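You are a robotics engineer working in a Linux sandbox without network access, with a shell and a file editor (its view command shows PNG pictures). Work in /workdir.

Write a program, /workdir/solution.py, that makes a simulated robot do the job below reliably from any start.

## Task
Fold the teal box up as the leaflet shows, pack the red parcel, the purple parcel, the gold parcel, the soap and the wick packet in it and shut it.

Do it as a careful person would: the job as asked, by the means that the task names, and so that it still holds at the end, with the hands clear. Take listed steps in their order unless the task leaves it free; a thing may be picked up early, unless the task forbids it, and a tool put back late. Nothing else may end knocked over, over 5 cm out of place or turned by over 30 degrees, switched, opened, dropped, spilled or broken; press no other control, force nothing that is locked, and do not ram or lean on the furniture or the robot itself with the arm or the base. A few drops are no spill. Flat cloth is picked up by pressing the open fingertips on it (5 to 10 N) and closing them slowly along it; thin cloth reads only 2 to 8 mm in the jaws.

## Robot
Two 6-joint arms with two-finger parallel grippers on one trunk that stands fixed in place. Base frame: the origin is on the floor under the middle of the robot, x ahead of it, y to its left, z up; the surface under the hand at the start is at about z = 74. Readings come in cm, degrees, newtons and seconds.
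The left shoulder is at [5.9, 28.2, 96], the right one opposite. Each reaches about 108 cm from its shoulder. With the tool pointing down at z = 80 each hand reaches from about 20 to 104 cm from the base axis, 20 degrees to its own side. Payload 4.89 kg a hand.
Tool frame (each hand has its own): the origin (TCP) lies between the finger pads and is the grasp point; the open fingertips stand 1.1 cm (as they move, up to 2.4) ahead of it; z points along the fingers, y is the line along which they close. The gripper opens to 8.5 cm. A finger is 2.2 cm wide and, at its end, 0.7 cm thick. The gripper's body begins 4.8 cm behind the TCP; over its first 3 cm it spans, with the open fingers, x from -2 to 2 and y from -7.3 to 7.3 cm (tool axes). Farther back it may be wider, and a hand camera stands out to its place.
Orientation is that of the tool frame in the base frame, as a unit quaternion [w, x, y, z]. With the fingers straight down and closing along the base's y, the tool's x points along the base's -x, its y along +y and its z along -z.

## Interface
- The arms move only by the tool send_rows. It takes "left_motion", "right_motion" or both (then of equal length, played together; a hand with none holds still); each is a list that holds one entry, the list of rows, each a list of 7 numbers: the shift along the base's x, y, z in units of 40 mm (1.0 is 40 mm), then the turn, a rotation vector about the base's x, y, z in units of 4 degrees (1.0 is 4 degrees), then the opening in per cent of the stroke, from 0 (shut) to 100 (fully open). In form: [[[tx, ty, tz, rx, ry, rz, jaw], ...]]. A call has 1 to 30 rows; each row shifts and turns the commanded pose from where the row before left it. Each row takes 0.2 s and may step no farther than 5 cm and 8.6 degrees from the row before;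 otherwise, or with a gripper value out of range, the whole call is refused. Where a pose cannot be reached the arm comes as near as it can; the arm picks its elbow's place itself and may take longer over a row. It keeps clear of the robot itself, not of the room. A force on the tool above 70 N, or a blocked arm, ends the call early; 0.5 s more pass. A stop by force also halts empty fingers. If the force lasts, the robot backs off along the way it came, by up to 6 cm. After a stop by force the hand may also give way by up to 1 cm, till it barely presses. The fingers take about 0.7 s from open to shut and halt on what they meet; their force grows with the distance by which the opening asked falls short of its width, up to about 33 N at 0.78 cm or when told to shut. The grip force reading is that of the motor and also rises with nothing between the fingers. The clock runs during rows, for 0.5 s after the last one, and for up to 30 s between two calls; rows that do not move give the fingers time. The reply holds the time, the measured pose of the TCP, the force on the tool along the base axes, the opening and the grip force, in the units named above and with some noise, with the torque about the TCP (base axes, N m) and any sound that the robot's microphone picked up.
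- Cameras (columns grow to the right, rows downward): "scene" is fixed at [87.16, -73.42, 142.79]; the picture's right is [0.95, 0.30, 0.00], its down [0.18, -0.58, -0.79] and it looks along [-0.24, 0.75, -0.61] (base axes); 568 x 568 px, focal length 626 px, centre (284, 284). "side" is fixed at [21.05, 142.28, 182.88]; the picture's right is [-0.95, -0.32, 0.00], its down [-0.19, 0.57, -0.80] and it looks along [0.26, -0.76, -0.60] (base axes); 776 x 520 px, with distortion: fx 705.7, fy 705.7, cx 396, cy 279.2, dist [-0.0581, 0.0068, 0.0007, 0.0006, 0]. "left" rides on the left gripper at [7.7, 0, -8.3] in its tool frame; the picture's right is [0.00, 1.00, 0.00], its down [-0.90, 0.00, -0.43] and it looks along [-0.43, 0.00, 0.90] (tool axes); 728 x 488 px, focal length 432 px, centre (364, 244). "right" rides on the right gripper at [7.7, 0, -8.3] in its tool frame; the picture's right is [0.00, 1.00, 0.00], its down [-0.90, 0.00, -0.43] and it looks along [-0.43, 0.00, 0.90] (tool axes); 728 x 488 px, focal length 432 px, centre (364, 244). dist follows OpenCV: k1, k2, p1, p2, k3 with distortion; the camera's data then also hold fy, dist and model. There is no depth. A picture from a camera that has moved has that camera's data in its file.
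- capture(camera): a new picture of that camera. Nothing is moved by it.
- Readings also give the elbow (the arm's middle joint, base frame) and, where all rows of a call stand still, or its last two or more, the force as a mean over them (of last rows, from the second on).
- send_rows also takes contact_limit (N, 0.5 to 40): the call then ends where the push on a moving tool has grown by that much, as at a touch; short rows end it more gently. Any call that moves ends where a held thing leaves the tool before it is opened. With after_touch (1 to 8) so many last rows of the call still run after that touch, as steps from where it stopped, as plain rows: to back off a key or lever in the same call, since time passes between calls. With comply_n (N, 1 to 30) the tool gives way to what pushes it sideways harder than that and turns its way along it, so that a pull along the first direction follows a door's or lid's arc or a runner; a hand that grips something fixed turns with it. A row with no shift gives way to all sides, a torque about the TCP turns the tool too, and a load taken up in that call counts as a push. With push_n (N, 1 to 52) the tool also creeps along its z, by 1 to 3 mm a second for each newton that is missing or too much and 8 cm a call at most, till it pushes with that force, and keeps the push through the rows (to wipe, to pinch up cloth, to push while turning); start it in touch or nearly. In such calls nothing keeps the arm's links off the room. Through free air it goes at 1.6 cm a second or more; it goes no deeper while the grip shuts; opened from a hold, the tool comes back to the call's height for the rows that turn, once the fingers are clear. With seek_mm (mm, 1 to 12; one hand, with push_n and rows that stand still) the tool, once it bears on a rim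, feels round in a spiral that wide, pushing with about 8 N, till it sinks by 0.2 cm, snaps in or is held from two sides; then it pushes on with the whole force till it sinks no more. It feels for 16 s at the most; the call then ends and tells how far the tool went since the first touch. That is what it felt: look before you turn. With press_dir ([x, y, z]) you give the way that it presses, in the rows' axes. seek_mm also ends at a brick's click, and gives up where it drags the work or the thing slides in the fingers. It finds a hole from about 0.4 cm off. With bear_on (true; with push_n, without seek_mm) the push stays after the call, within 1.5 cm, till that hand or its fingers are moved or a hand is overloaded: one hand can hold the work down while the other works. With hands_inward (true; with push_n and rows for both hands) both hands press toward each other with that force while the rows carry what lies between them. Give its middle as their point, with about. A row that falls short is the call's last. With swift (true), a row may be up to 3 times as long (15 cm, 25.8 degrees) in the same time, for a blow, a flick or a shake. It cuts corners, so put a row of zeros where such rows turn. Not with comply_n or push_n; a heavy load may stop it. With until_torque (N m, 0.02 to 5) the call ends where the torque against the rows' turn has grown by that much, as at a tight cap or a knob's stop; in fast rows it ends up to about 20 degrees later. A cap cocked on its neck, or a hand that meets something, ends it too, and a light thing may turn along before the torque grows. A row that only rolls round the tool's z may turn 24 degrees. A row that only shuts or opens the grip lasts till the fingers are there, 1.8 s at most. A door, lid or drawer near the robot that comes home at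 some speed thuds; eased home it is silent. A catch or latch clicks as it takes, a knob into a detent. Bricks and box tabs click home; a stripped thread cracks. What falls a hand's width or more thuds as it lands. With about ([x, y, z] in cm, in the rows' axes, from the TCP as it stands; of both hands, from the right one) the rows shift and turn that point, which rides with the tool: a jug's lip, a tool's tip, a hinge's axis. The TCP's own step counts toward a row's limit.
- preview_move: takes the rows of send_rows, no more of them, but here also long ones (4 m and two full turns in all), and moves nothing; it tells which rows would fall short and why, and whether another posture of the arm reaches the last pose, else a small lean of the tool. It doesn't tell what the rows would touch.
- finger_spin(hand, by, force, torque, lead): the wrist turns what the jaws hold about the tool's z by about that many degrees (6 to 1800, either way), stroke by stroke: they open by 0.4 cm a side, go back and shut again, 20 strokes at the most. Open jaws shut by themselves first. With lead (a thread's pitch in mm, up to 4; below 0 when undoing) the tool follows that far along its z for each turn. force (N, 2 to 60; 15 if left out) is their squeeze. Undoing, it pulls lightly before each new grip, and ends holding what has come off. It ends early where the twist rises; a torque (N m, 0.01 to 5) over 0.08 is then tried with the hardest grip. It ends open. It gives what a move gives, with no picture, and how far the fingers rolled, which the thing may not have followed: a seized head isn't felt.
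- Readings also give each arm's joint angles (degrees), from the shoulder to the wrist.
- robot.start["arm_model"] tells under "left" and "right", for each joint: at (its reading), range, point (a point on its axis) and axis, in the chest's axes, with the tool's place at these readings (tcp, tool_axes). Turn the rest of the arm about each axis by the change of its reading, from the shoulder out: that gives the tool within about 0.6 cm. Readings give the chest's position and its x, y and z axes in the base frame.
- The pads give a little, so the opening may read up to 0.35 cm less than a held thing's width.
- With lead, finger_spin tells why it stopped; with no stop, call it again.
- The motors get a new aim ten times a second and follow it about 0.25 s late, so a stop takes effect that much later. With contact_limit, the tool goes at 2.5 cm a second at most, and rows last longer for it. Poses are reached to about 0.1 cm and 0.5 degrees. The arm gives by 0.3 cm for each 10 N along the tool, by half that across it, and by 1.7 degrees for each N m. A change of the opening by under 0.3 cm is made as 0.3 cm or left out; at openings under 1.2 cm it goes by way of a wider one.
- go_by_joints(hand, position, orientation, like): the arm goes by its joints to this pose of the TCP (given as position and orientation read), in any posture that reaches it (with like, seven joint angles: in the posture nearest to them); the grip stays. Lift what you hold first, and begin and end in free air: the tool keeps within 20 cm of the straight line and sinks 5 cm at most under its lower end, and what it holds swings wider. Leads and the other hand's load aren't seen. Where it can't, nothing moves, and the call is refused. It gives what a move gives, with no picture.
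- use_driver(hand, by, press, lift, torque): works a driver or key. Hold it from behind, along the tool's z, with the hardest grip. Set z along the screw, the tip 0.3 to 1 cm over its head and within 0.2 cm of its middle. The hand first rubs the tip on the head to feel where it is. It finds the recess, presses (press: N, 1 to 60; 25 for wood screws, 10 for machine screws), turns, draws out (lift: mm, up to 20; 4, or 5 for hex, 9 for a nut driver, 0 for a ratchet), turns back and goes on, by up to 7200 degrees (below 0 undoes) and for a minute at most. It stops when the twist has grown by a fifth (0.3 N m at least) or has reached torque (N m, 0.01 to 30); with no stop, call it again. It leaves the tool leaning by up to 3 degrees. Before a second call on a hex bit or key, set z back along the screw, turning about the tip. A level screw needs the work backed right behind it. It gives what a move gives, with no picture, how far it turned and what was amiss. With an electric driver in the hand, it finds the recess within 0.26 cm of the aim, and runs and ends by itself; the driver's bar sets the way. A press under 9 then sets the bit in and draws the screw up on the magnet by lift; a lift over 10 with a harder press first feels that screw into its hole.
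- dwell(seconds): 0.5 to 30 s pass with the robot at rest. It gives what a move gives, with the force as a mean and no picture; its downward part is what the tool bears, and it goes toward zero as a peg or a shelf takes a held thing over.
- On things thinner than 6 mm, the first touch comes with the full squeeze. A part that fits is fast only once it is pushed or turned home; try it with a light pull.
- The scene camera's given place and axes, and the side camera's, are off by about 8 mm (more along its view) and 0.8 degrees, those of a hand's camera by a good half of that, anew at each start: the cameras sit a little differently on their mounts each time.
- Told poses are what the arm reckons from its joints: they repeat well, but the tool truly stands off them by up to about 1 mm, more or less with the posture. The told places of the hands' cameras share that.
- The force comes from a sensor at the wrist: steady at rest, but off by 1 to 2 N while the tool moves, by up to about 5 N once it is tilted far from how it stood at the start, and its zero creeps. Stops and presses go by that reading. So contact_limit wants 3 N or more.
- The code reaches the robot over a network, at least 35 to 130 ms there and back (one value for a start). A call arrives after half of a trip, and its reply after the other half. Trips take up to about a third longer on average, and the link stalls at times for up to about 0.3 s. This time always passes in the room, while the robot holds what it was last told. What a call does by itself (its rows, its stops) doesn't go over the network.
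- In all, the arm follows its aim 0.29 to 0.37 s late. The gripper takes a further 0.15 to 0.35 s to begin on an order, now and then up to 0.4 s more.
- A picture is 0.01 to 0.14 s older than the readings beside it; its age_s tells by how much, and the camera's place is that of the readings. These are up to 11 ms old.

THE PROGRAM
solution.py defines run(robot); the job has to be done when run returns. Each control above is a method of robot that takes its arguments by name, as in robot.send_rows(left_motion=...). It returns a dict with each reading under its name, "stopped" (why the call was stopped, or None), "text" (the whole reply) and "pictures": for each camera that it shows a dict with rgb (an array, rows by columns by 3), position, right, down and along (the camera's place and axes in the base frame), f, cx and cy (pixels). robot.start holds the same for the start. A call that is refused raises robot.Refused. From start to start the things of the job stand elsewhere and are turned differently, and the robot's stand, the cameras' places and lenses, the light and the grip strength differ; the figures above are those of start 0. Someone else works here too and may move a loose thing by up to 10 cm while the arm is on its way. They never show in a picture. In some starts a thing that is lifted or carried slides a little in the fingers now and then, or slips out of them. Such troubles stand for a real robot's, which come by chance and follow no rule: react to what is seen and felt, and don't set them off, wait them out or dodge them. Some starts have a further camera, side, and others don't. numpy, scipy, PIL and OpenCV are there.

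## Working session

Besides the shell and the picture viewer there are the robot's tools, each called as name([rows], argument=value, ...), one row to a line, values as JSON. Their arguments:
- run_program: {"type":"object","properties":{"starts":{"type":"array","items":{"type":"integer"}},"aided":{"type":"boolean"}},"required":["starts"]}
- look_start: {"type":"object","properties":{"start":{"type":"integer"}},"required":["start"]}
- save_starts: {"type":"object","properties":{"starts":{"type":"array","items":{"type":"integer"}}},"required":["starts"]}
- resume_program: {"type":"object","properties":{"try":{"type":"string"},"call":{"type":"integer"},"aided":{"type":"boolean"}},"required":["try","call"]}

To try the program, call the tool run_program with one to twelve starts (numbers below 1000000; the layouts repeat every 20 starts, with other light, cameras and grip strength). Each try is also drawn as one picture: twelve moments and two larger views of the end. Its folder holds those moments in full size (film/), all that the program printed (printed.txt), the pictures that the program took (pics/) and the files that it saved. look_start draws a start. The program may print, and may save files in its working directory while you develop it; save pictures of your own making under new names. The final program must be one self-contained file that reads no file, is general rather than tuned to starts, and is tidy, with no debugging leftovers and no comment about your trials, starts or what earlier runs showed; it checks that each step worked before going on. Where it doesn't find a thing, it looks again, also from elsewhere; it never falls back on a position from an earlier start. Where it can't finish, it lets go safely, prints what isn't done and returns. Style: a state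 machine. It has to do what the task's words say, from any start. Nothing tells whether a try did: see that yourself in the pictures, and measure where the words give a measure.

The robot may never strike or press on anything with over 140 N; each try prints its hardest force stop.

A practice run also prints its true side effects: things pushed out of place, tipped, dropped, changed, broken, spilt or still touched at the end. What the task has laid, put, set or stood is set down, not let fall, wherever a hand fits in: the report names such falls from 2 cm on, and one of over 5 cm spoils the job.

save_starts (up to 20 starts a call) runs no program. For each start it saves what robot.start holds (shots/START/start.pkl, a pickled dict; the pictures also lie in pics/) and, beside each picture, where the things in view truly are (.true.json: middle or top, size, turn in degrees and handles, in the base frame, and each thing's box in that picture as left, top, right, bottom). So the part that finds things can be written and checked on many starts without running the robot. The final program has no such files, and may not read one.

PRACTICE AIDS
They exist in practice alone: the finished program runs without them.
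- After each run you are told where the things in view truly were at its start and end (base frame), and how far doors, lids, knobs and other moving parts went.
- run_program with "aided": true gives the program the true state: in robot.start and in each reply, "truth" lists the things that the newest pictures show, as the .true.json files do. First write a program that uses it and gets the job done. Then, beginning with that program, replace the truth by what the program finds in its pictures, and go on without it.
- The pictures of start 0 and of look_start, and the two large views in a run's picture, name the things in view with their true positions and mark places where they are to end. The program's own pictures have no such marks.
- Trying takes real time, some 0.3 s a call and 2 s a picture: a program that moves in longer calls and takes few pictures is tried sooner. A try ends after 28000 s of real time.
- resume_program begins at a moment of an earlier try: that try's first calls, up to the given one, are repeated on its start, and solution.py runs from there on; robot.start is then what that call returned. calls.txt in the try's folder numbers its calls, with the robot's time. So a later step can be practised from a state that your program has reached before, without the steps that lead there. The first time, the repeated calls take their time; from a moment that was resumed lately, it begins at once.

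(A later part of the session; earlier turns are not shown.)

```bash
cd /workdir && cat src/f_paths.py src/g_hands.py
```

```text
# ------------------------------------------------------ where the fingers touch

FRONT_HINGE = -10.15
LID_LENGTH = 24.25
FRONT_LENGTH = 10.3
STRADDLE = 4.2


def on_panel(name, along, radius, folds, turn, gap=0):
    """Shut fingers on the outer face of a panel."""
    fold, shift = panel_poses(folds)[name]
    return touching(fold @ PANELS[name].point(along, radius) + shift, -fold[:, 2], turn, gap)


def edge_at(hinge, out, length, angle):
    """The lower corner of the free edge of a panel that is raised by that angle."""
    c, s = cos_sin(angle)
    return hinge + out * (length * c + CARD / 2 * s) + Z * (length * s + CARD / 2 * (1 - c))


def behind_edge(hinge, out, length, angle, turn, gap=0):
    """Shut, upright fingers with their side against a raised panel's edge."""
    edge = edge_at(hinge, out, length, angle)
    return at(edge + out * (1.1 + gap) - Z * min(1.4, edge[2] - 0.2), turn)


def on_ear(side, end, angle):
    """Shut fingers on the outer face of an ear; they rise as it folds, to keep its side wall upright."""
    c, s = cos_sin(angle)
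    along, outward = vec(-side * s, end * c, 0), vec(side * c, end * s, 0)
    spot = vec(side * 12.25, end * 9.75, np.interp(angle, [15, 100], [0.9, 2.4])) + along * 4.2
    return at(spot + outward * (1.1 * abs(c) + 1.4 * abs(s) + CARD / 2), down())


def on_inner_wall(u, slope, radius, turn, gap=0):
    """Shut fingers on the inner wall, which leaves the top of the upright front wall at that slope."""
    c, s = cos_sin(slope)
    hinge = vec(u, FRONT_HINGE + np.interp(slope, [-90, 0, 90], [0.7, 0.5, 0]),
                np.interp(slope, [-90, 0, 90], [5.04, 5.2, 5.5]))
    return touching(hinge + vec(0, c, s) * radius, vec(0, -s, c), turn, CARD / 2 + gap)


def lid_folds(back, lid, wing=0):
    return {'back': back, 'lid': lid, 'near wing': wing}


def straddle_turn(lid):
    """Tool turn that sets one open finger on the half-shut lid and the other beside its far edge."""
    fold, _ = panel_poses(lid_folds(90, lid))['lid']
    along, fingers = fold[:, 1], down(0, 15, -90)[:, 2]
    closing = 3.5 * X + 1.5 * fold[:, 2]
    closing = unit(closing - along * (closing @ fingers) / (along @ fingers))
    return np.column_stack([np.cross(closing, fingers), closing, fingers])


def straddling(back, lid, radius, u, turn, gap=0):
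    """Open fingers astride the lid's far edge: one on its outer face, the other's inner side at u."""
    fold, shift = panel_poses(lid_folds(back, lid))['lid']
    hinge, along, outward = fold @ PANELS['lid'].point(0, 0) + shift, fold[:, 1], -fold[:, 2]
    upper, outer = (fingertip(STRADDLE, side * np.sign(turn[0, 1])) @ turn.T for side in (-1, 1))
    position = (hinge + outward * (gap - (upper @ outward).min()) + X * (u - outer[:, 0].min())
                + along * (radius - (upper @ along).mean()))
    return position, turn, STRADDLE


# ------------------------------------------------------------- what the hands do

CAMERA = vec(7.7, 0, -8.3)
DOWNWARD = [0, 0, -1]
OVER_WALLS, OVER_LID = 9, 23
OTHER = {LEFT: RIGHT, RIGHT: LEFT}


class Hands:
    """The moves that the steps are made of."""

    def __init__(self, robot):
        self.robot, self.arms = robot, Arms(robot)
        self.mounts = {hand: np.zeros(6) for hand in HANDS}
        self.box = Box(68, 0)
        self.holding = dict.fromkeys(HANDS)

    def picture(self, hand):
        return Picture(self.robot.capture(camera=hand)['pictures'][hand], self.mounts[hand])

    def overreach(self, hand, waypoint):
        position, turn, _ = waypoint
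        frame = self.arms.frame
        return overreach(hand, frame.to_base(position + turn @ TIP), frame.axes @ turn)

    def leaning(self, hand, point, turn, offset=TIP, opening=0):
        """Like `at`, with the tool leant toward its shoulder as far as the reach needs."""
        away = (point - self.arms.frame.from_base(SHOULDERS[hand])) * (1, 1, 0)
        for lean in range(0, 41, 4):
            waypoint = at(point, rot(np.cross(away, Z), lean) @ turn, offset, opening)
            if self.overreach(hand, waypoint) < -1:
                break
        return waypoint

    def view(self, hand, camera, turn):
        """Waypoint with the camera at that place, or as near it as can see the same."""
        sight = CAMERA + Z * camera[2]
        return self.leaning(hand, camera + turn @ (sight - CAMERA), turn, sight)

    def route(self, hand, goal, height=OVER_WALLS):
        """Waypoints that rise till the fingertips are at that height, cross over and come down to the goal."""
        def raised(waypoint):
            position, turn, opening = waypoint
            tip = position + turn @ TIP
            return waypoint if tip[2] >= height else self.leaning(hand, vec(*tip[:2], height), turn, TIP, opening)

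        start, end = raised(self.arms.aim(hand)), raised(goal)
        if start[1][:, 0] @ end[1][:, 0] < -0.4:
            middle = (start[0] + end[0]) / 2
            return [start, self.leaning(hand, middle, down(), vec(0, 0, 0), end[2]), end, goal]
        return [start, end, goal]

    def fly(self, goals, height=OVER_WALLS):
        for hand in goals:
            self.release(hand)
        self.arms.travel({hand: self.route(hand, goal, height) for hand, goal in goals.items()})

    def land(self, hand, goal, height=OVER_WALLS, guard=4.0):
        """Fly to the goal, feeling for anything in the way over the last part."""
        self.fly({hand: shifted(goal, Z * guard)}, height)
        free = self.arms.force(hand)
        if self.arms.move(hand, goal, contact_limit=6):
            raise Trouble('the %s hand met something on its way down' % hand)
        return free

    def park(self, *hands, height=OVER_WALLS):
        spots = {LEFT: vec(-6, 42, 26), RIGHT: vec(-6, -30, 20)}
        self.fly({hand: self.leaning(hand, spots[hand], down()) for hand in hands}, height)

    def press(self, hand, spot, turn, force, **options):
        """Set the shut fingers on a spot and press straight down."""
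        free = self.land(hand, touching(spot, Z, turn, 0.5))
        self.arms.move(hand, self.arms.aim(hand), wait=1.2, push_n=force, press_dir=DOWNWARD, **options)
        self.holding[hand] = spot
        push = self.arms.force(hand) - free
        if push[2] < force / 2:
            raise Trouble('the %s hand finds nothing to press on' % hand)
        return push

    def hold(self, hand, spot, turn):
        """Keep the box down on the table with one hand."""
        push = self.press(hand, spot, turn, 30, bear_on=True)
        self.arms.move(hand, self.arms.aim(hand, Arms.GIVE * push * (1, 1, 0)),
                       wait=0.6, push_n=30, press_dir=DOWNWARD, bear_on=True)

    def drag(self, hand, spot, turn, shift, force):
        """Slide a thing over the table under the fingertips, which creep over it by a fifth of the way."""
        self.press(hand, spot, turn, force)
        self.arms.move(hand, self.arms.aim(hand, 1.2 * shift), step=0.5, push_n=force, press_dir=DOWNWARD)
        self.release(hand)

    def release(self, hand):
        if self.holding[hand] is not None:
            self.holding[hand] = None
            self.arms.travel({hand: [self.arms.aim(hand, Z * 3)]}, step=1.5)

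    def pick_up_edge(self, hand, hinge, out, length, turn, along, rise, push):
        """Get a finger under the edge of a flat panel.

        One open finger pushes on the edge and lifts it by friction while the hand rolls, so that the
        other finger stays on the table and can slip under.  Gives that finger's turn, tool point and
        place on the hinge, and the panel's length as felt.
        """
        opening, bias = 2.5, 4
        half = opening / 2 + 0.7
        face, side = -1.1 * np.sign(turn[:, 0] @ out), np.sign(turn[:, 1] @ along)
        lifter, prop = (vec(face, sign * side * half, tip_length(opening)) for sign in (1, -1))
        lifting = rot(np.cross(out, along), bias) @ turn
        roll = math.degrees(math.asin(rise / (2 * half)))

        def lifter_at(radius, height, share=0):
            return at(hinge + out * radius + along * half + Z * height,
                      rot(np.cross(along, Z), roll * share) @ lifting, lifter, opening)

        self.land(hand, lifter_at(length + 0.8, 0.7))
        self.arms.move(hand, lifter_at(length + 0.8, -0.12), lifter_at(length - push, -0.12), step=0.3, wait=0.4)
        felt = (self.arms.position(hand) + lifting @ lifter - hinge) @ out
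        self.arms.move(hand, *(lifter_at(math.sqrt(felt ** 2 - (rise * share) ** 2) - push, rise * share, share)
                               for share in (0.25, 0.5, 0.75, 1)), step=0.3, wait=0.4)
        propping = rot(np.cross(along, Z), roll) @ rot(np.cross(out, along), -bias / 2) @ turn
        under = hinge + out * (math.sqrt(felt ** 2 - rise ** 2) - push) - along * half + Z * 0.05
        self.arms.move(hand, at(under, propping, prop, opening), step=0.3, swing=3, wait=0.4)
        return (propping, prop, opening), hinge - along * half, felt

    def fold_short(self, hand, name, spot, turn, along, top, wait, radius, rise):
        """Raise a short panel from the table and bend it on to `top`, since it springs half way back."""
        panel, now = PANELS[name], self.box.values[name]
        hinge, out = panel.point(spot, 0), panel.out
        if now < 25:
            (propping, prop, opening), root, felt = self.pick_up_edge(
                hand, hinge, out, panel.length * cos_sin(now)[0], turn, along, rise, 0.4)
            felt /= cos_sin(now)[0]
            path = [at(edge_at(root, out, felt, angle) - Z * 0.9 - out * np.interp(angle, [30, 60], [0.4, 0]),
                       propping, prop, opening) for angle in (15, 20, 25, 30, 35, 40, 50)]
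            now = 50
        else:
            now = min(now, 80)
            self.land(hand, behind_edge(hinge, out, panel.length, now, turn, 1.2))
            path = []
        path += [behind_edge(hinge, out, panel.length, angle, turn) for angle in range(30, 91, 10) if angle > now]
        path += [on_panel(name, spot, np.interp(angle, [90, 130], [panel.length - 1.2, radius]), {name: angle}, turn)
                 for angle in [*range(100, round(top), 10), top] if angle > 90]
        self.arms.move(hand, *path, step=0.7, wait=wait)
        back = [on_panel(name, spot, radius + 0.5, {name: angle}, turn) for angle in (140, 120, 100) if angle < top]
        clear = behind_edge(hinge, out, panel.length, 70 if top > 120 else 35, turn)
        self.arms.travel({hand: [*back, clear, shifted(clear, Z * 4)]}, step=1.2)

    def raise_long(self, hand, hinge, out, length, turn, depth):
        """Raise the far edge of a long run of panels to 50 degrees."""
        (propping, prop, opening), root, felt = self.pick_up_edge(hand, hinge, out, length, turn, X, 0.9, 0.3)
        path = []
        for angle in (4, 6, 8, 11, 14, 17, 20, 25, 30, 35, 40, 50):
            edge = edge_at(root, out, felt - 0.1, angle) - out * np.interp(angle, [15, 30], [0.3, 0])
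            lean = rot(np.cross(Z, out), np.interp(angle, [5, 17.5], [0, 25]))
            if edge[2] > depth + 0.2:
                path.append(at(edge, lean @ propping, prop - Z * depth, opening))
        self.arms.move(hand, *path, step=0.8)

    def fold_ear(self, hand, side, end, top, wait):
        """Bend an ear in and on to `top`; tell how hard it pushed back there."""
        free = self.land(hand, on_ear(side, end, -55), guard=5)
        self.arms.move(hand, *(on_ear(side, end, angle) for angle in [*range(-40, top, 15), top]), step=1, wait=wait)
        c, s = cos_sin(top)
        resistance = (self.arms.force(hand) - free) @ vec(side * c, end * s, 0)
        back = [on_ear(side, end, angle) for angle in (130, 110, 90, 70, 55)]
        self.arms.travel({hand: [*back, shifted(back[-1], Z * 4)]}, step=1.5)
        return resistance
```

```bash
cd /workdir && cat src/h_job.py src/z_run.py dev.py
```

```text
# ---------------------------------------------------------------------- the job

LEFT_PRESS, RIGHT_PRESS, LID_PRESS = down(0, 35, -90), down(90, 15, 90), down(0, 35, 90)
SEATING, TUCKING = down(0, 20, -90), down(0, 35, 0)


def mirrored(*lines):
    return [((sign * u0, v0), (sign * u1, v1)) for (u0, v0), (u1, v1) in lines for sign in (1, -1)]


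# What each part of the job needs: poses within reach, lines free for the fingers, spots over the table.
FRONT_STAGE = {
    'reach': [(RIGHT, (19, -3.5, 4), down()), (RIGHT, (17.5, -13, 4), down()),
              (LEFT, (0, 1, 0), LEFT_PRESS), (LEFT, (-3.5, -9, 6), SEATING)],
    'room': [*mirrored(((18.8, -6), (18.8, -1)), ((17, -12), (17, -14))), ((0, -22.2), (5, -22.2))],
    'support': [(0, 1), (-3.5, -10)]}
LID_STAGE = {
    'reach': [(LEFT, (17.5, 13, 4), down()), (LEFT, (17.7, 26, 4), down()), (LEFT, (0, 40, 4), down(-90)),
              (RIGHT, (0, 24, 0), LID_PRESS)],
    'room': [*mirrored(((17.6, 23.5), (17.6, 28.5)), ((17, 12), (17, 14))), ((-2.5, 40.2), (2.5, 40.2))],
    'support': [(0, 24), (0, 0)]}
PACKING_STAGE = {
    'reach': [(RIGHT, (7, -2, 6), down()), (RIGHT, (4.5, 6, 6), down()),
              (LEFT, (-7, -2, 6), down()), (LEFT, (10.5, -1, 14), down(0, 15, -90))],
    'room': [((-2.5, 36), (2.5, 36))],
    'support': [(-7, -4), (-7, 6)]}


class Job(Hands):
    """The states of the job: each does one step, checks it, and names the next."""

    def __init__(self, robot):
        super().__init__(robot)
        self.items, self.room = packing_list(), None
        self.waiting = list(self.items)

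    # Looking

    def look(self, hand, *folds, height=OVER_WALLS):
        """Find the box anew, from its front with the right hand or from its lid with the left."""
        cameras = {RIGHT: [((0, -19, 28), down(90)), ((-6, -24, 44), down(70))],
                   LEFT: [((0, 42, 30), down(-90)), ((-6, 46, 46), down(-70))]}[hand]
        known, pictures = dict(self.box.values), []
        for camera, turn in cameras:
            self.fly({hand: self.view(hand, vec(*camera[:2], max(camera[2], height + 13)), turn)}, height)
            pictures.append(self.picture(hand))
            for moved in (False, True):
                self.box.values = dict(known)
                if moved:
                    self.box.search(pictures, 14, 36)
                for name in folds:
                    self.box.scan(pictures, name)
                if self.box.fit(pictures, folds) > 0.7:
                    self.arms.frame = self.box.frame()
                    return [self.box.values[name] for name in folds]
        self.box.values = known
        raise Trouble('the box does not look as it should')

    def spot_item(self, item, pictures, misfit, level=0, within=math.inf):
        """Take the item's place from its best sighting, if that is good enough."""
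        sightings = [sighting for picture in pictures for sighting in item.sightings(picture, level)
                     if item.place is None or np.linalg.norm(sighting[1] - item.place) < within]
        best = min(sightings, key=lambda sighting: sighting[0], default=None)
        if best is None or best[0] > misfit:
            return False
        _, item.place, item.yaw = best
        return True

    def look_round(self, items, pictures, height=OVER_WALLS):
        """Look over the table, from one place after another, till all these items are found."""
        missing = [item for item in items if not self.spot_item(item, pictures, 0.2)]
        for u, v, yaw in ((6, 24, 0), (-18, 40, 0), (6, 46, 20), (-18, 14, -20)):
            if missing:
                self.fly({LEFT: self.view(LEFT, vec(u, v + 14, 42), down(-yaw)),
                          RIGHT: self.view(RIGHT, vec(u, -v + 4, 42), down(yaw))}, height)
                pictures += [self.picture(hand) for hand in HANDS]
                missing = [item for item in missing if not self.spot_item(item, pictures[-2:], 0.2)]
        for item in missing:
            if not self.spot_item(item, pictures, 0.45):
                raise Trouble('the %s is not to be seen' % item.name)

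    def take_hold(self, hand, spot, turn, stages):
        """Hold the box down at that spot, after sliding it to where the coming stages have reach and room."""
        if self.holding[hand] is not None and np.allclose(self.holding[hand], spot):
            return
        looking = OTHER[hand]
        self.park(hand)
        self.look(looking)
        for _ in range(3):
            shift = self.room.best_shift(self.box, self.waiting, stages)
            if np.linalg.norm(shift) < 1.2:
                break
            self.drag(hand, vec(0, 5, CARD), {LEFT: LEFT_PRESS, RIGHT: RIGHT_PRESS}[hand],
                      self.arms.frame.axes.T @ shift, 10)
            self.box.values.update(x=self.box.values['x'] + shift[0], y=self.box.values['y'] + shift[1])
            self.arms.frame = self.box.frame()
            self.look(looking)
        self.hold(hand, spot, turn)

    # States

    def survey(self):
        """Find the blank, the items and the free table, and learn from the blank how the cameras sit."""
        def pictures_from(left, right):
            self.fly({LEFT: self.view(LEFT, *left), RIGHT: self.view(RIGHT, *right)})
            return [self.picture(hand) for hand in HANDS]

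        mounts = list(self.mounts.values())
        self.arms.frame = Frame((0, 0, TABLE), 0)
        pictures = pictures_from(*((vec(55, y, 50), down(0, 15, 180)) for y in (22, -22)))
        self.box = Box(68, 0)
        self.box.search(pictures, 36, 60)
        self.box.fit(pictures, (), mounts)
        self.arms.frame = self.box.frame()
        pictures += pictures_from((vec(-2, 48, 45), down(-90, 15, 90)), (vec(-2, -36, 45), down(90, 15, -90)))
        pictures += pictures_from((vec(-16, 30, 30), down()), (vec(-16, -12, 30), down()))
        if self.box.fit(pictures, (), mounts) < 0.8:
            raise Trouble('the flat box is not to be seen')
        self.arms.frame = self.box.frame()
        self.look_round(self.items, pictures)
        self.room = Room(pictures, self.box, self.items)
        return self.fold_sides

    def hold_front_stage(self):
        self.take_hold(LEFT, vec(0, 1, CARD), LEFT_PRESS, (FRONT_STAGE, LID_STAGE, PACKING_STAGE))

    def fold_sides(self):
        """Both sides must stand by themselves, or the front wall would miss their ears."""
        self.hold_front_stage()
        names, top = [side + ' side' for side in SIDES], 157
        for _ in range(4):
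            low = [name for name, angle in zip(names, self.look(RIGHT, *names)) if angle < 79]
            if not low:
                return self.fold_front_ears
            for name in low:
                bent = self.box.values[name] > 60
                self.fold_short(RIGHT, name, -3.5, down(), Y, top + 5 * bent, 11, 2.95, 0.9)
                self.box.values[name] = 87
        raise Trouble('a side does not stay up')

    def fold_front_ears(self):
        self.hold_front_stage()
        for name, side in SIDES.items():
            if self.fold_ear(RIGHT, side, -1, 155, 6) < 1.5:
                raise Trouble('the finger missed the %s front ear' % name)
            self.box.values[name + ' front ear'] = 87
        return self.fold_front_wall

    def fold_front_wall(self):
        """Raise the front wall and roll the inner wall over the ears till its tabs click into the floor."""
        arms = self.arms
        self.hold_front_stage()
        self.look(RIGHT, 'far side', 'near side')
        self.raise_long(RIGHT, vec(2.5, FRONT_HINGE, 0), -Y, FRONT_LENGTH, down(90), 1.0)
        turn = down(90, 5, 90)
        upright = [at(vec(3, FRONT_HINGE - 10.2 * c - 1.2, 10.2 * s - 1), turn)
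                   for c, s in map(cos_sin, (60, 70, 80, 90, 95))]
        arms.move(RIGHT, *upright, step=0.8, wait=0.4)
        arms.move(RIGHT, *(on_inner_wall(3, slope, np.interp(slope, [-10, 65], [3.1, 4.0]), turn)
                           for slope in (70, 60, 45, 30, 15, 0, -10)), step=0.5, wait=0.4)

        self.holding[LEFT] = None
        arms.travel({LEFT: [arms.aim(LEFT, vec(0, 1, 5)), at((-3.5, -1, 10), LEFT_PRESS),
                            on_inner_wall(-3.5, 0, 3.0, LEFT_PRESS, 2)]}, step=2)
        arms.move(LEFT, on_inner_wall(-3.5, -18, 3.0, LEFT_PRESS), step=0.5, wait=0.4)

        def backing(u, radius, gap):
            return on_panel('front', u, radius, {'front': 90}, down(90, 10, 90), gap)

        arms.travel({RIGHT: [arms.aim(RIGHT, vec(0, -0.5, 2.5)), backing(3, 8, 2), backing(-3.5, 3.3, 2)]}, step=1.5)
        arms.move(RIGHT, backing(-3.5, 3.3, 0), step=0.5, wait=0.4)
        arms.move(LEFT, *(on_inner_wall(-3.5, slope, radius, LEFT_PRESS) for slope, radius in
                          ((-30, 3.5), (-45, 3.9), (-55, 4.2), (-65, 4.3))), step=0.4, wait=0.4)
        arms.clicks = 0
        for v, z, give in ((3.0, 0.85, 0), (2.0, 1.15, 0.6), (1.0, 1.45, 1.0), (0.1, 1.45, 1.4)):
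            arms.go({LEFT: [at((-3.5, FRONT_HINGE + v, z), LEFT_PRESS)], RIGHT: [backing(-3.5, 3.3, -give)]},
                    step=0.2, wait=0.4)
        arms.travel({LEFT: [on_inner_wall(-3.5, -90, 3.0, LEFT_PRESS, 3)], RIGHT: [backing(-3.5, 3.3, 3)]}, step=0.4)
        self.box.values.update(front=90, top=90, inner=90)
        return self.seat_front_wall

    def seat_front_wall(self):
        self.look(RIGHT, 'front')
        self.fly({LEFT: at((-3.5, FRONT_HINGE + 1, 7), SEATING), RIGHT: at((-4, -26, 18), down(90))})
        self.arms.move(LEFT, at((-3.5, FRONT_HINGE + 1, 4.4), SEATING), step=0.3, wait=0.6)
        self.arms.travel({LEFT: [at((-3.5, FRONT_HINGE + 1, 8), SEATING)]}, step=2)
        if self.arms.clicks < 2:
            raise Trouble('the tabs have not clicked home')
        return self.fold_back_ears

    def fold_back_ears(self):
        self.take_hold(RIGHT, vec(0, -1, CARD), RIGHT_PRESS, (LID_STAGE, PACKING_STAGE))
        self.look(LEFT)
        for name, side in SIDES.items():
            if self.fold_ear(LEFT, side, 1, 165, 7) < 1.5:
                raise Trouble('the finger missed the %s back ear' % name)
            self.box.values[name + ' back ear'] = 97
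        return self.crease_lid

    def crease_lid(self):
        """Crease flap and wings.  The near wing is left springy: its rub on the side wall keeps the lid shut."""
        if self.holding[RIGHT] is None or self.holding[RIGHT][1] < 20:
            self.look(LEFT)
            self.fly({LEFT: self.view(LEFT, vec(0, 46, 32), down(-90))})
            self.hold(RIGHT, vec(0, 24, CARD), LID_PRESS)
        creases = {'far wing': (26, down(), -Y, 172, 6, 102, 90), 'flap': (0, down(-90), X, 175, 8, 103, 96),
                   'near wing': (26, down(), -Y, 90, 0.4, 47, 30)}
        for _ in range(4):
            angles = dict(zip(creases, self.look(LEFT, *creases)))
            low = [name for name in creases if angles[name] < creases[name][-1]]
            if not low:
                return self.raise_back_wall
            for name in low:
                spot, turn, along, top, wait, rest, _ = creases[name]
                self.fold_short(LEFT, name, spot, turn, along, top, wait, 2.6, 0.8)
                self.box.values[name] = rest
        raise Trouble('the flap or a wing does not keep its crease')

    def raise_back_wall(self):
        self.take_hold(RIGHT, vec(0, 0, CARD), RIGHT_PRESS, (PACKING_STAGE,))
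        self.look(LEFT)
        self.raise_long(LEFT, PANELS['back'].point(0, 0), Y, LID_LENGTH, down(-90), 1.5)
        path = [on_panel('lid', 0, radius, lid_folds(back, 12), down(-90, 10, -90))
                for back, radius in ((50, 17.5), (70, 16.5), (85, 16), (90, 16))]
        self.arms.move(LEFT, *path, step=1.2, wait=3)
        low = on_panel('lid', 0, 17.5, lid_folds(30, 5), down(-90, 10, -90), 1)
        self.arms.travel({LEFT: [*path[::-1], low, shifted(low, vec(0, 4, 4))]}, step=1.5)
        self.box.values['back'] = 37
        self.release(RIGHT)
        self.park(LEFT, height=OVER_LID)
        if self.look(RIGHT, 'back', 'lid', height=OVER_LID)[0] < 20:
            raise Trouble('the back wall has not come up')
        return self.pack

    def pack(self):
        item = self.waiting[0]
        hand = LEFT if self.arms.frame.from_base(item.place)[1] > 8 else RIGHT
        height = OVER_LID if hand == LEFT else OVER_WALLS
        self.park(OTHER[hand], height=OVER_LID if hand == RIGHT else OVER_WALLS)
        turn = self.grasp(hand, item, height)
        self.carry(hand, item, turn, height)
        self.waiting.pop(0)
        return self.pack if self.waiting else self.shut_lid

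    def grip_turn(self, item):
        return down(wrap(item.yaw - self.arms.frame.yaw + 90 * item.by_ends, 180))

    def item_top(self, item):
        return self.arms.frame.from_base(item.place) + Z * item.size[2]

    def grasp(self, hand, item, height):
        """Close in on the item with a look at each stage, since it may have been moved, and take it."""
        arms, opening = self.arms, item.width + 1.7
        distance = 16
        for _ in range(8):
            top, turn = self.item_top(item), self.grip_turn(item)
            self.fly({hand: self.leaning(hand, top, turn, Z * distance, opening)}, height)
            height = 0
            if not self.spot_item(item, [self.picture(hand)], 0.3, within=14):
                if distance > 16:
                    self.look_round([item], [], OVER_LID)
                    height = OVER_LID
                distance = 16 if distance != 16 else 30
                continue
            beyond = self.overreach(hand, at(self.item_top(item), down()))
            if beyond > 0.5:
                toward = unit((arms.frame.from_base(SHOULDERS[hand]) - top) * (1, 1, 0))
                pressing = self.leaning(hand, self.item_top(item) + Z * 4, down())[1]
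                self.drag(hand, self.item_top(item), pressing, toward * (beyond + 3), 5)
                item.place = item.place + arms.frame.axes @ toward * (beyond + 3)
                distance = 16
            elif distance > 4:
                distance = 4 if distance == 16 else 16
            elif np.linalg.norm(self.item_top(item) - top) < 1.0:
                break
        else:
            raise Trouble('the %s is not found at rest' % item.name)

        top, turn = self.item_top(item), self.grip_turn(item)
        gripping = at(top - Z * 1.7, turn, Z * tip_length(item.width), opening)
        arms.travel({hand: [shifted(gripping, Z * 2.6)]})
        if arms.move(hand, gripping, contact_limit=4):
            raise Trouble('the fingers met something beside the %s' % item.name)
        arms.move(hand, (*gripping[:2], item.squeezed), wait=0.8)
        return turn

    def carry(self, hand, item, turn, height):
        """Carry the item to its slot, set it down and see that it lies there."""
        arms, tip = self.arms, Z * tip_length(item.width)
        start = arms.aim(hand)[0] + turn @ tip
        placing = down(-90 if turn[1, 0] > 0 else 90)
        rest = item.slot + Z * (item.size[2] - 1.7)
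        path = [self.leaning(hand, vec(u, v, z), way, tip, item.squeezed) for u, v, z, way in (
            (*start[:2], OVER_WALLS, turn), (min(start[0], 12), start[1], height, turn),
            (*rest[:2], height, placing), (*rest[:2], rest[2] + 4.2, placing))]
        lost = arms.travel({hand: path}, carrying=True)
        if lost or arms.reading[hand + '_grip_force'] < 1:
            raise Trouble('the %s is not in the fingers' % item.name)
        arms.move(hand, at(rest - Z * 0.4, placing, tip, item.squeezed), contact_limit=4, carrying=True)
        arms.move(hand, (*arms.aim(hand)[:2], item.width + 0.8), wait=0.6)
        arms.travel({hand: [arms.aim(hand, Z * 5), self.leaning(hand, item.slot, placing, Z * 20, item.width + 0.8)]})
        item.place = arms.frame.to_base(item.slot)
        if not self.spot_item(item, [self.picture(hand)], 0.3, CARD, within=1.5):
            raise Trouble('the %s does not lie in its place' % item.name)

    def shut_lid(self):
        """The left hand brings the lid down by its far edge while the right one tucks the springy wing in."""
        arms = self.arms
        self.park(LEFT, height=OVER_LID)
        self.look(RIGHT, 'back', 'lid', height=OVER_LID)
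        turn = straddle_turn(28)
        behind = straddling(25, 0, 18, 13.2, turn, 1.5)
        self.fly({LEFT: shifted(behind, vec(0, 4, 4)), RIGHT: at((-18, -8, 22), TUCKING)}, OVER_LID)
        arms.move(LEFT, behind, *(straddling(back, lid, radius, 13.2, turn) for back, lid, radius in (
            (35, 0, 17), (50, 8, 16.5), (70, 12, 16), (85, 15, 14.5), (90, 20, 14), (90, 28, 14))), step=1.2)
        arms.move(LEFT, straddling(90, 28, 14, 11.98, turn), step=0.5, wait=0.4)

        def on_wing(lid, wing):
            return on_panel('near wing', 29.5, 3.0, lid_folds(90, lid, wing), TUCKING)

        arms.travel({RIGHT: [shifted(on_wing(28, 10), vec(-2.5, 0, 4)), on_wing(28, 10)]}, step=3)
        arms.move(RIGHT, *(on_wing(28, wing) for wing in (25, 40, 55, 70, 85, 95, 108)), step=0.5, wait=0.4)
        for lid in (36, 44, 52):
            arms.go({LEFT: [straddling(90, lid, 13.5, 11.98, straddle_turn(lid))], RIGHT: [on_wing(lid, 108)]},
                    step=0.5, wait=0.4)
        arms.travel({RIGHT: [arms.aim(RIGHT, vec(-3, 0, 0)), arms.aim(RIGHT, vec(-4, -18, 6))]}, step=2)

        def on_lid(u, lid, gap=0):
            return on_panel('lid', u, 14, lid_folds(90, lid), down(-90, 10, -90), gap)

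        arms.move(LEFT, straddling(90, 53, 13.5, 13, straddle_turn(52)), straddling(90, 55, 14, 12.5, on_lid(0, 0)[1]),
                  on_lid(5, 58), on_lid(0, 60), step=0.7)
        arms.move(LEFT, *(on_lid(0, lid) for lid in (70, 80, 85, 92)), step=0.5, wait=5)
        arms.travel({LEFT: [on_lid(0, 90, 3)]}, step=0.5)
        self.box.values.update({'back': 90, 'lid': 90, 'near wing': 90})
        self.park(LEFT, height=OVER_LID)
        lid, = self.look(RIGHT, 'lid', height=OVER_LID)
        if lid < 86:
            raise Trouble('the lid does not stay shut')
        return None

    def let_go(self):
        for hand in HANDS:
            self.arms.settle(hand)
            self.holding[hand] = None
        self.arms.travel({hand: [self.arms.aim(hand, Z * 6)] for hand in HANDS}, step=1.5)


def run(robot):
    job = Job(robot)
    state, failures = job.survey, 0
    while state:
        try:
            state, failures = state(), 0
        except (Trouble, robot.Refused) as trouble:
            failures += 1
            job.let_go()
            if failures == 3:
                print('Not done, from "%s" on: %s' % (state.__name__, trouble))
                return


# ===== practice only
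import pickle, base64, zlib, traceback
np.set_printoptions(precision=2, suppress=True, linewidth=200)
STOP_AT, SNAP, VERBOSE = None, None, False
TRUE_NAME = {'far side': 'right side', 'near side': 'left side', 'far wing': 'right lid wing', 'near wing': 'left lid wing',
             'flap': 'lid flap', 'lid': 'lid', 'back': 'back wall', 'front': 'front wall', 'top': 'wall top', 'inner': 'inner wall',
             'far front ear': 'right front ear', 'near front ear': 'left front ear', 'far back ear': 'right back ear', 'near back ear': 'left back ear'}
class Proxy:
    def __init__(s, r):
        s.r, s.start, s.Refused, s.n, s.truth, s.t = r, r.start, r.Refused, 0, {}, 0
    def __getattr__(s, name):
        def call(**kw):
            s.n += 1
            out = getattr(s.r, name)(**kw)
            s.t = out.get('time_s', s.t)
            if 'truth' in out and name == 'capture': s.truth = {t['name']: t for t in out['truth']}
            if name != 'capture':
                extra = [l for l in out['text'].split('\n') if not l.startswith(('left_', 'right_', 'chest', 'time_s', 'stops so far', 'left joints', 'right joints'))]
                if out['stopped'] and 'held thing' not in out['stopped'] or extra and not out['stopped']:
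                    print(f'    #{s.n}', str(out['stopped'] or extra)[:170])
                if VERBOSE: print(f'      #{s.n}', *[f"{h[0]} {JOB.arms.frame.from_base(out[h+'_position'])} F{JOB.arms.frame.axes.T@out[h+'_force']} w{out[h+'_grip_width']}" for h in HANDS if h+'_motion' in kw])
            return out
        return call
def true_folds(job):
    T = job.robot.truth
    sh = lambda n: ''.join(w[0] for w in n.split()[:-1]) + n.split()[-1]
    return ' '.join(f"{sh(n)}={T['teal box '+m]['now']:.0f}" for n, m in TRUE_NAME.items() if 'teal box '+m in T and abs(T['teal box '+m]['now']) > 0.7)
def logged(cls, name, show):
    plain = getattr(cls, name)
    def wrapper(self, *a, **k):
        out = plain(self, *a, **k)
        show(self, out, *a, **k)
        return out
    wrapper.__name__ = name
    setattr(cls, name, wrapper)
def show_look(job, out, hand, *folds, **k):
    b = job.robot.truth.get('teal box'); v = job.box.values
    err = f"err{job.arms.frame.from_base(b['centre'])[:2]} {wrap(b['yaw']-v['yaw']):.1f} t{b['tilt']}" if b else ''
    print(f"  look#{job.robot.n} {hand[0]} {v['x']:.1f} {v['y']:.1f} {v['yaw']:.1f} q{Box.last:.2f}", np.round(out) if folds else '', err, true_folds(job))
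def show_spot(job, out, item, pictures, misfit, level=0, **k):
    t = job.robot.truth.get(item.name)
    if len(pictures) == 1: print(f"  spot#{job.robot.n} {item.name[:4]} {out}", job.arms.frame.from_base(item.place)[:2], round(wrap(item.yaw-job.arms.frame.yaw,180)), f"err{(t['centre']-item.place)[:2]} {wrap(t['yaw']-item.yaw,180):.0f} z{t['centre'][2]}" if t else '')
logged(Job, 'look', show_look)
logged(Job, 'spot_item', show_spot)
logged(Box, 'fit', lambda s, out, *a, **k: setattr(Box, 'last', out) or (out > 0.7 or print(f'    fit {out:.2f}')))
logged(Job, 'drag', lambda s, out, hand, spot, turn, shift, f: print('  drag', hand, shift))
logged(Job, 'fold_ear', lambda s, out, *a: print(f'  ear {out:.1f}'))
logged(Job, 'pick_up_edge', lambda s, out, hand, hinge, o, length, *a: print(f'  edge {out[2]-length:.2f}'))
logged(Job, 'press', lambda s, out, *a, **k: print('  press', a[0], out))
logged(Job, 'grasp', lambda s, out, hand, *a: print('  grip', s.arms.reading[hand+'_grip_width'], s.arms.reading[hand+'_grip_force']))
KEEP = ('mounts', 'box', 'holding', 'items', 'waiting', 'room')
def run(robot):
    global JOB
    robot = Proxy(robot)
    job = JOB = Job(robot)
    state, failures = job.survey, 0
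    if SNAP:
        d = pickle.loads(zlib.decompress(base64.b64decode(SNAP)))
        job.box.values, job.mounts, job.holding, robot.n = d['box'], d['mounts'], d['holding'], d['n']
        for item, (place, yaw) in zip(job.items, d['items']): item.place, item.yaw = place, yaw
        job.waiting = [i for i in job.items if i.name in d['waiting']]
        job.room = Room.__new__(Room); job.room.__dict__.update(d['room'])
        job.arms.frame = job.box.frame(); job.arms.aims, job.arms.openings, job.arms.clicks = d['aims'], d['openings'], d['clicks']
        state = getattr(job, d['state'])
    while state and state.__name__ != STOP_AT:
        print(f'== {state.__name__} #{robot.n} t{robot.t:.0f}')
        if job.room:
            d = dict(box=job.box.values, mounts=job.mounts, holding=job.holding, n=robot.n, items=[(i.place, i.yaw) for i in job.items], waiting=[i.name for i in job.waiting],
                     room=job.room.__dict__, aims=job.arms.aims, openings=job.arms.openings, clicks=job.arms.clicks, state=state.__name__)
            open(f'snap_{robot.n}.txt', 'w').write(base64.b64encode(zlib.compress(pickle.dumps(d))).decode())
        try:
            state, failures = state(), 0
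        except (Trouble, robot.Refused) as trouble:
            print(f'!! #{robot.n}', trouble)
            failures += 1
            robot.capture(camera='scene'); print('   ', true_folds(job))
            if failures >= MAX_FAIL:
                print('Not done, from "%s" on: %s' % (state.__name__, trouble))
                break
            job.let_go()
    robot.capture(camera='scene'); print(f'END t{robot.t:.0f}', true_folds(job))
    print('.\n'*12)
MAX_FAIL = 3
```

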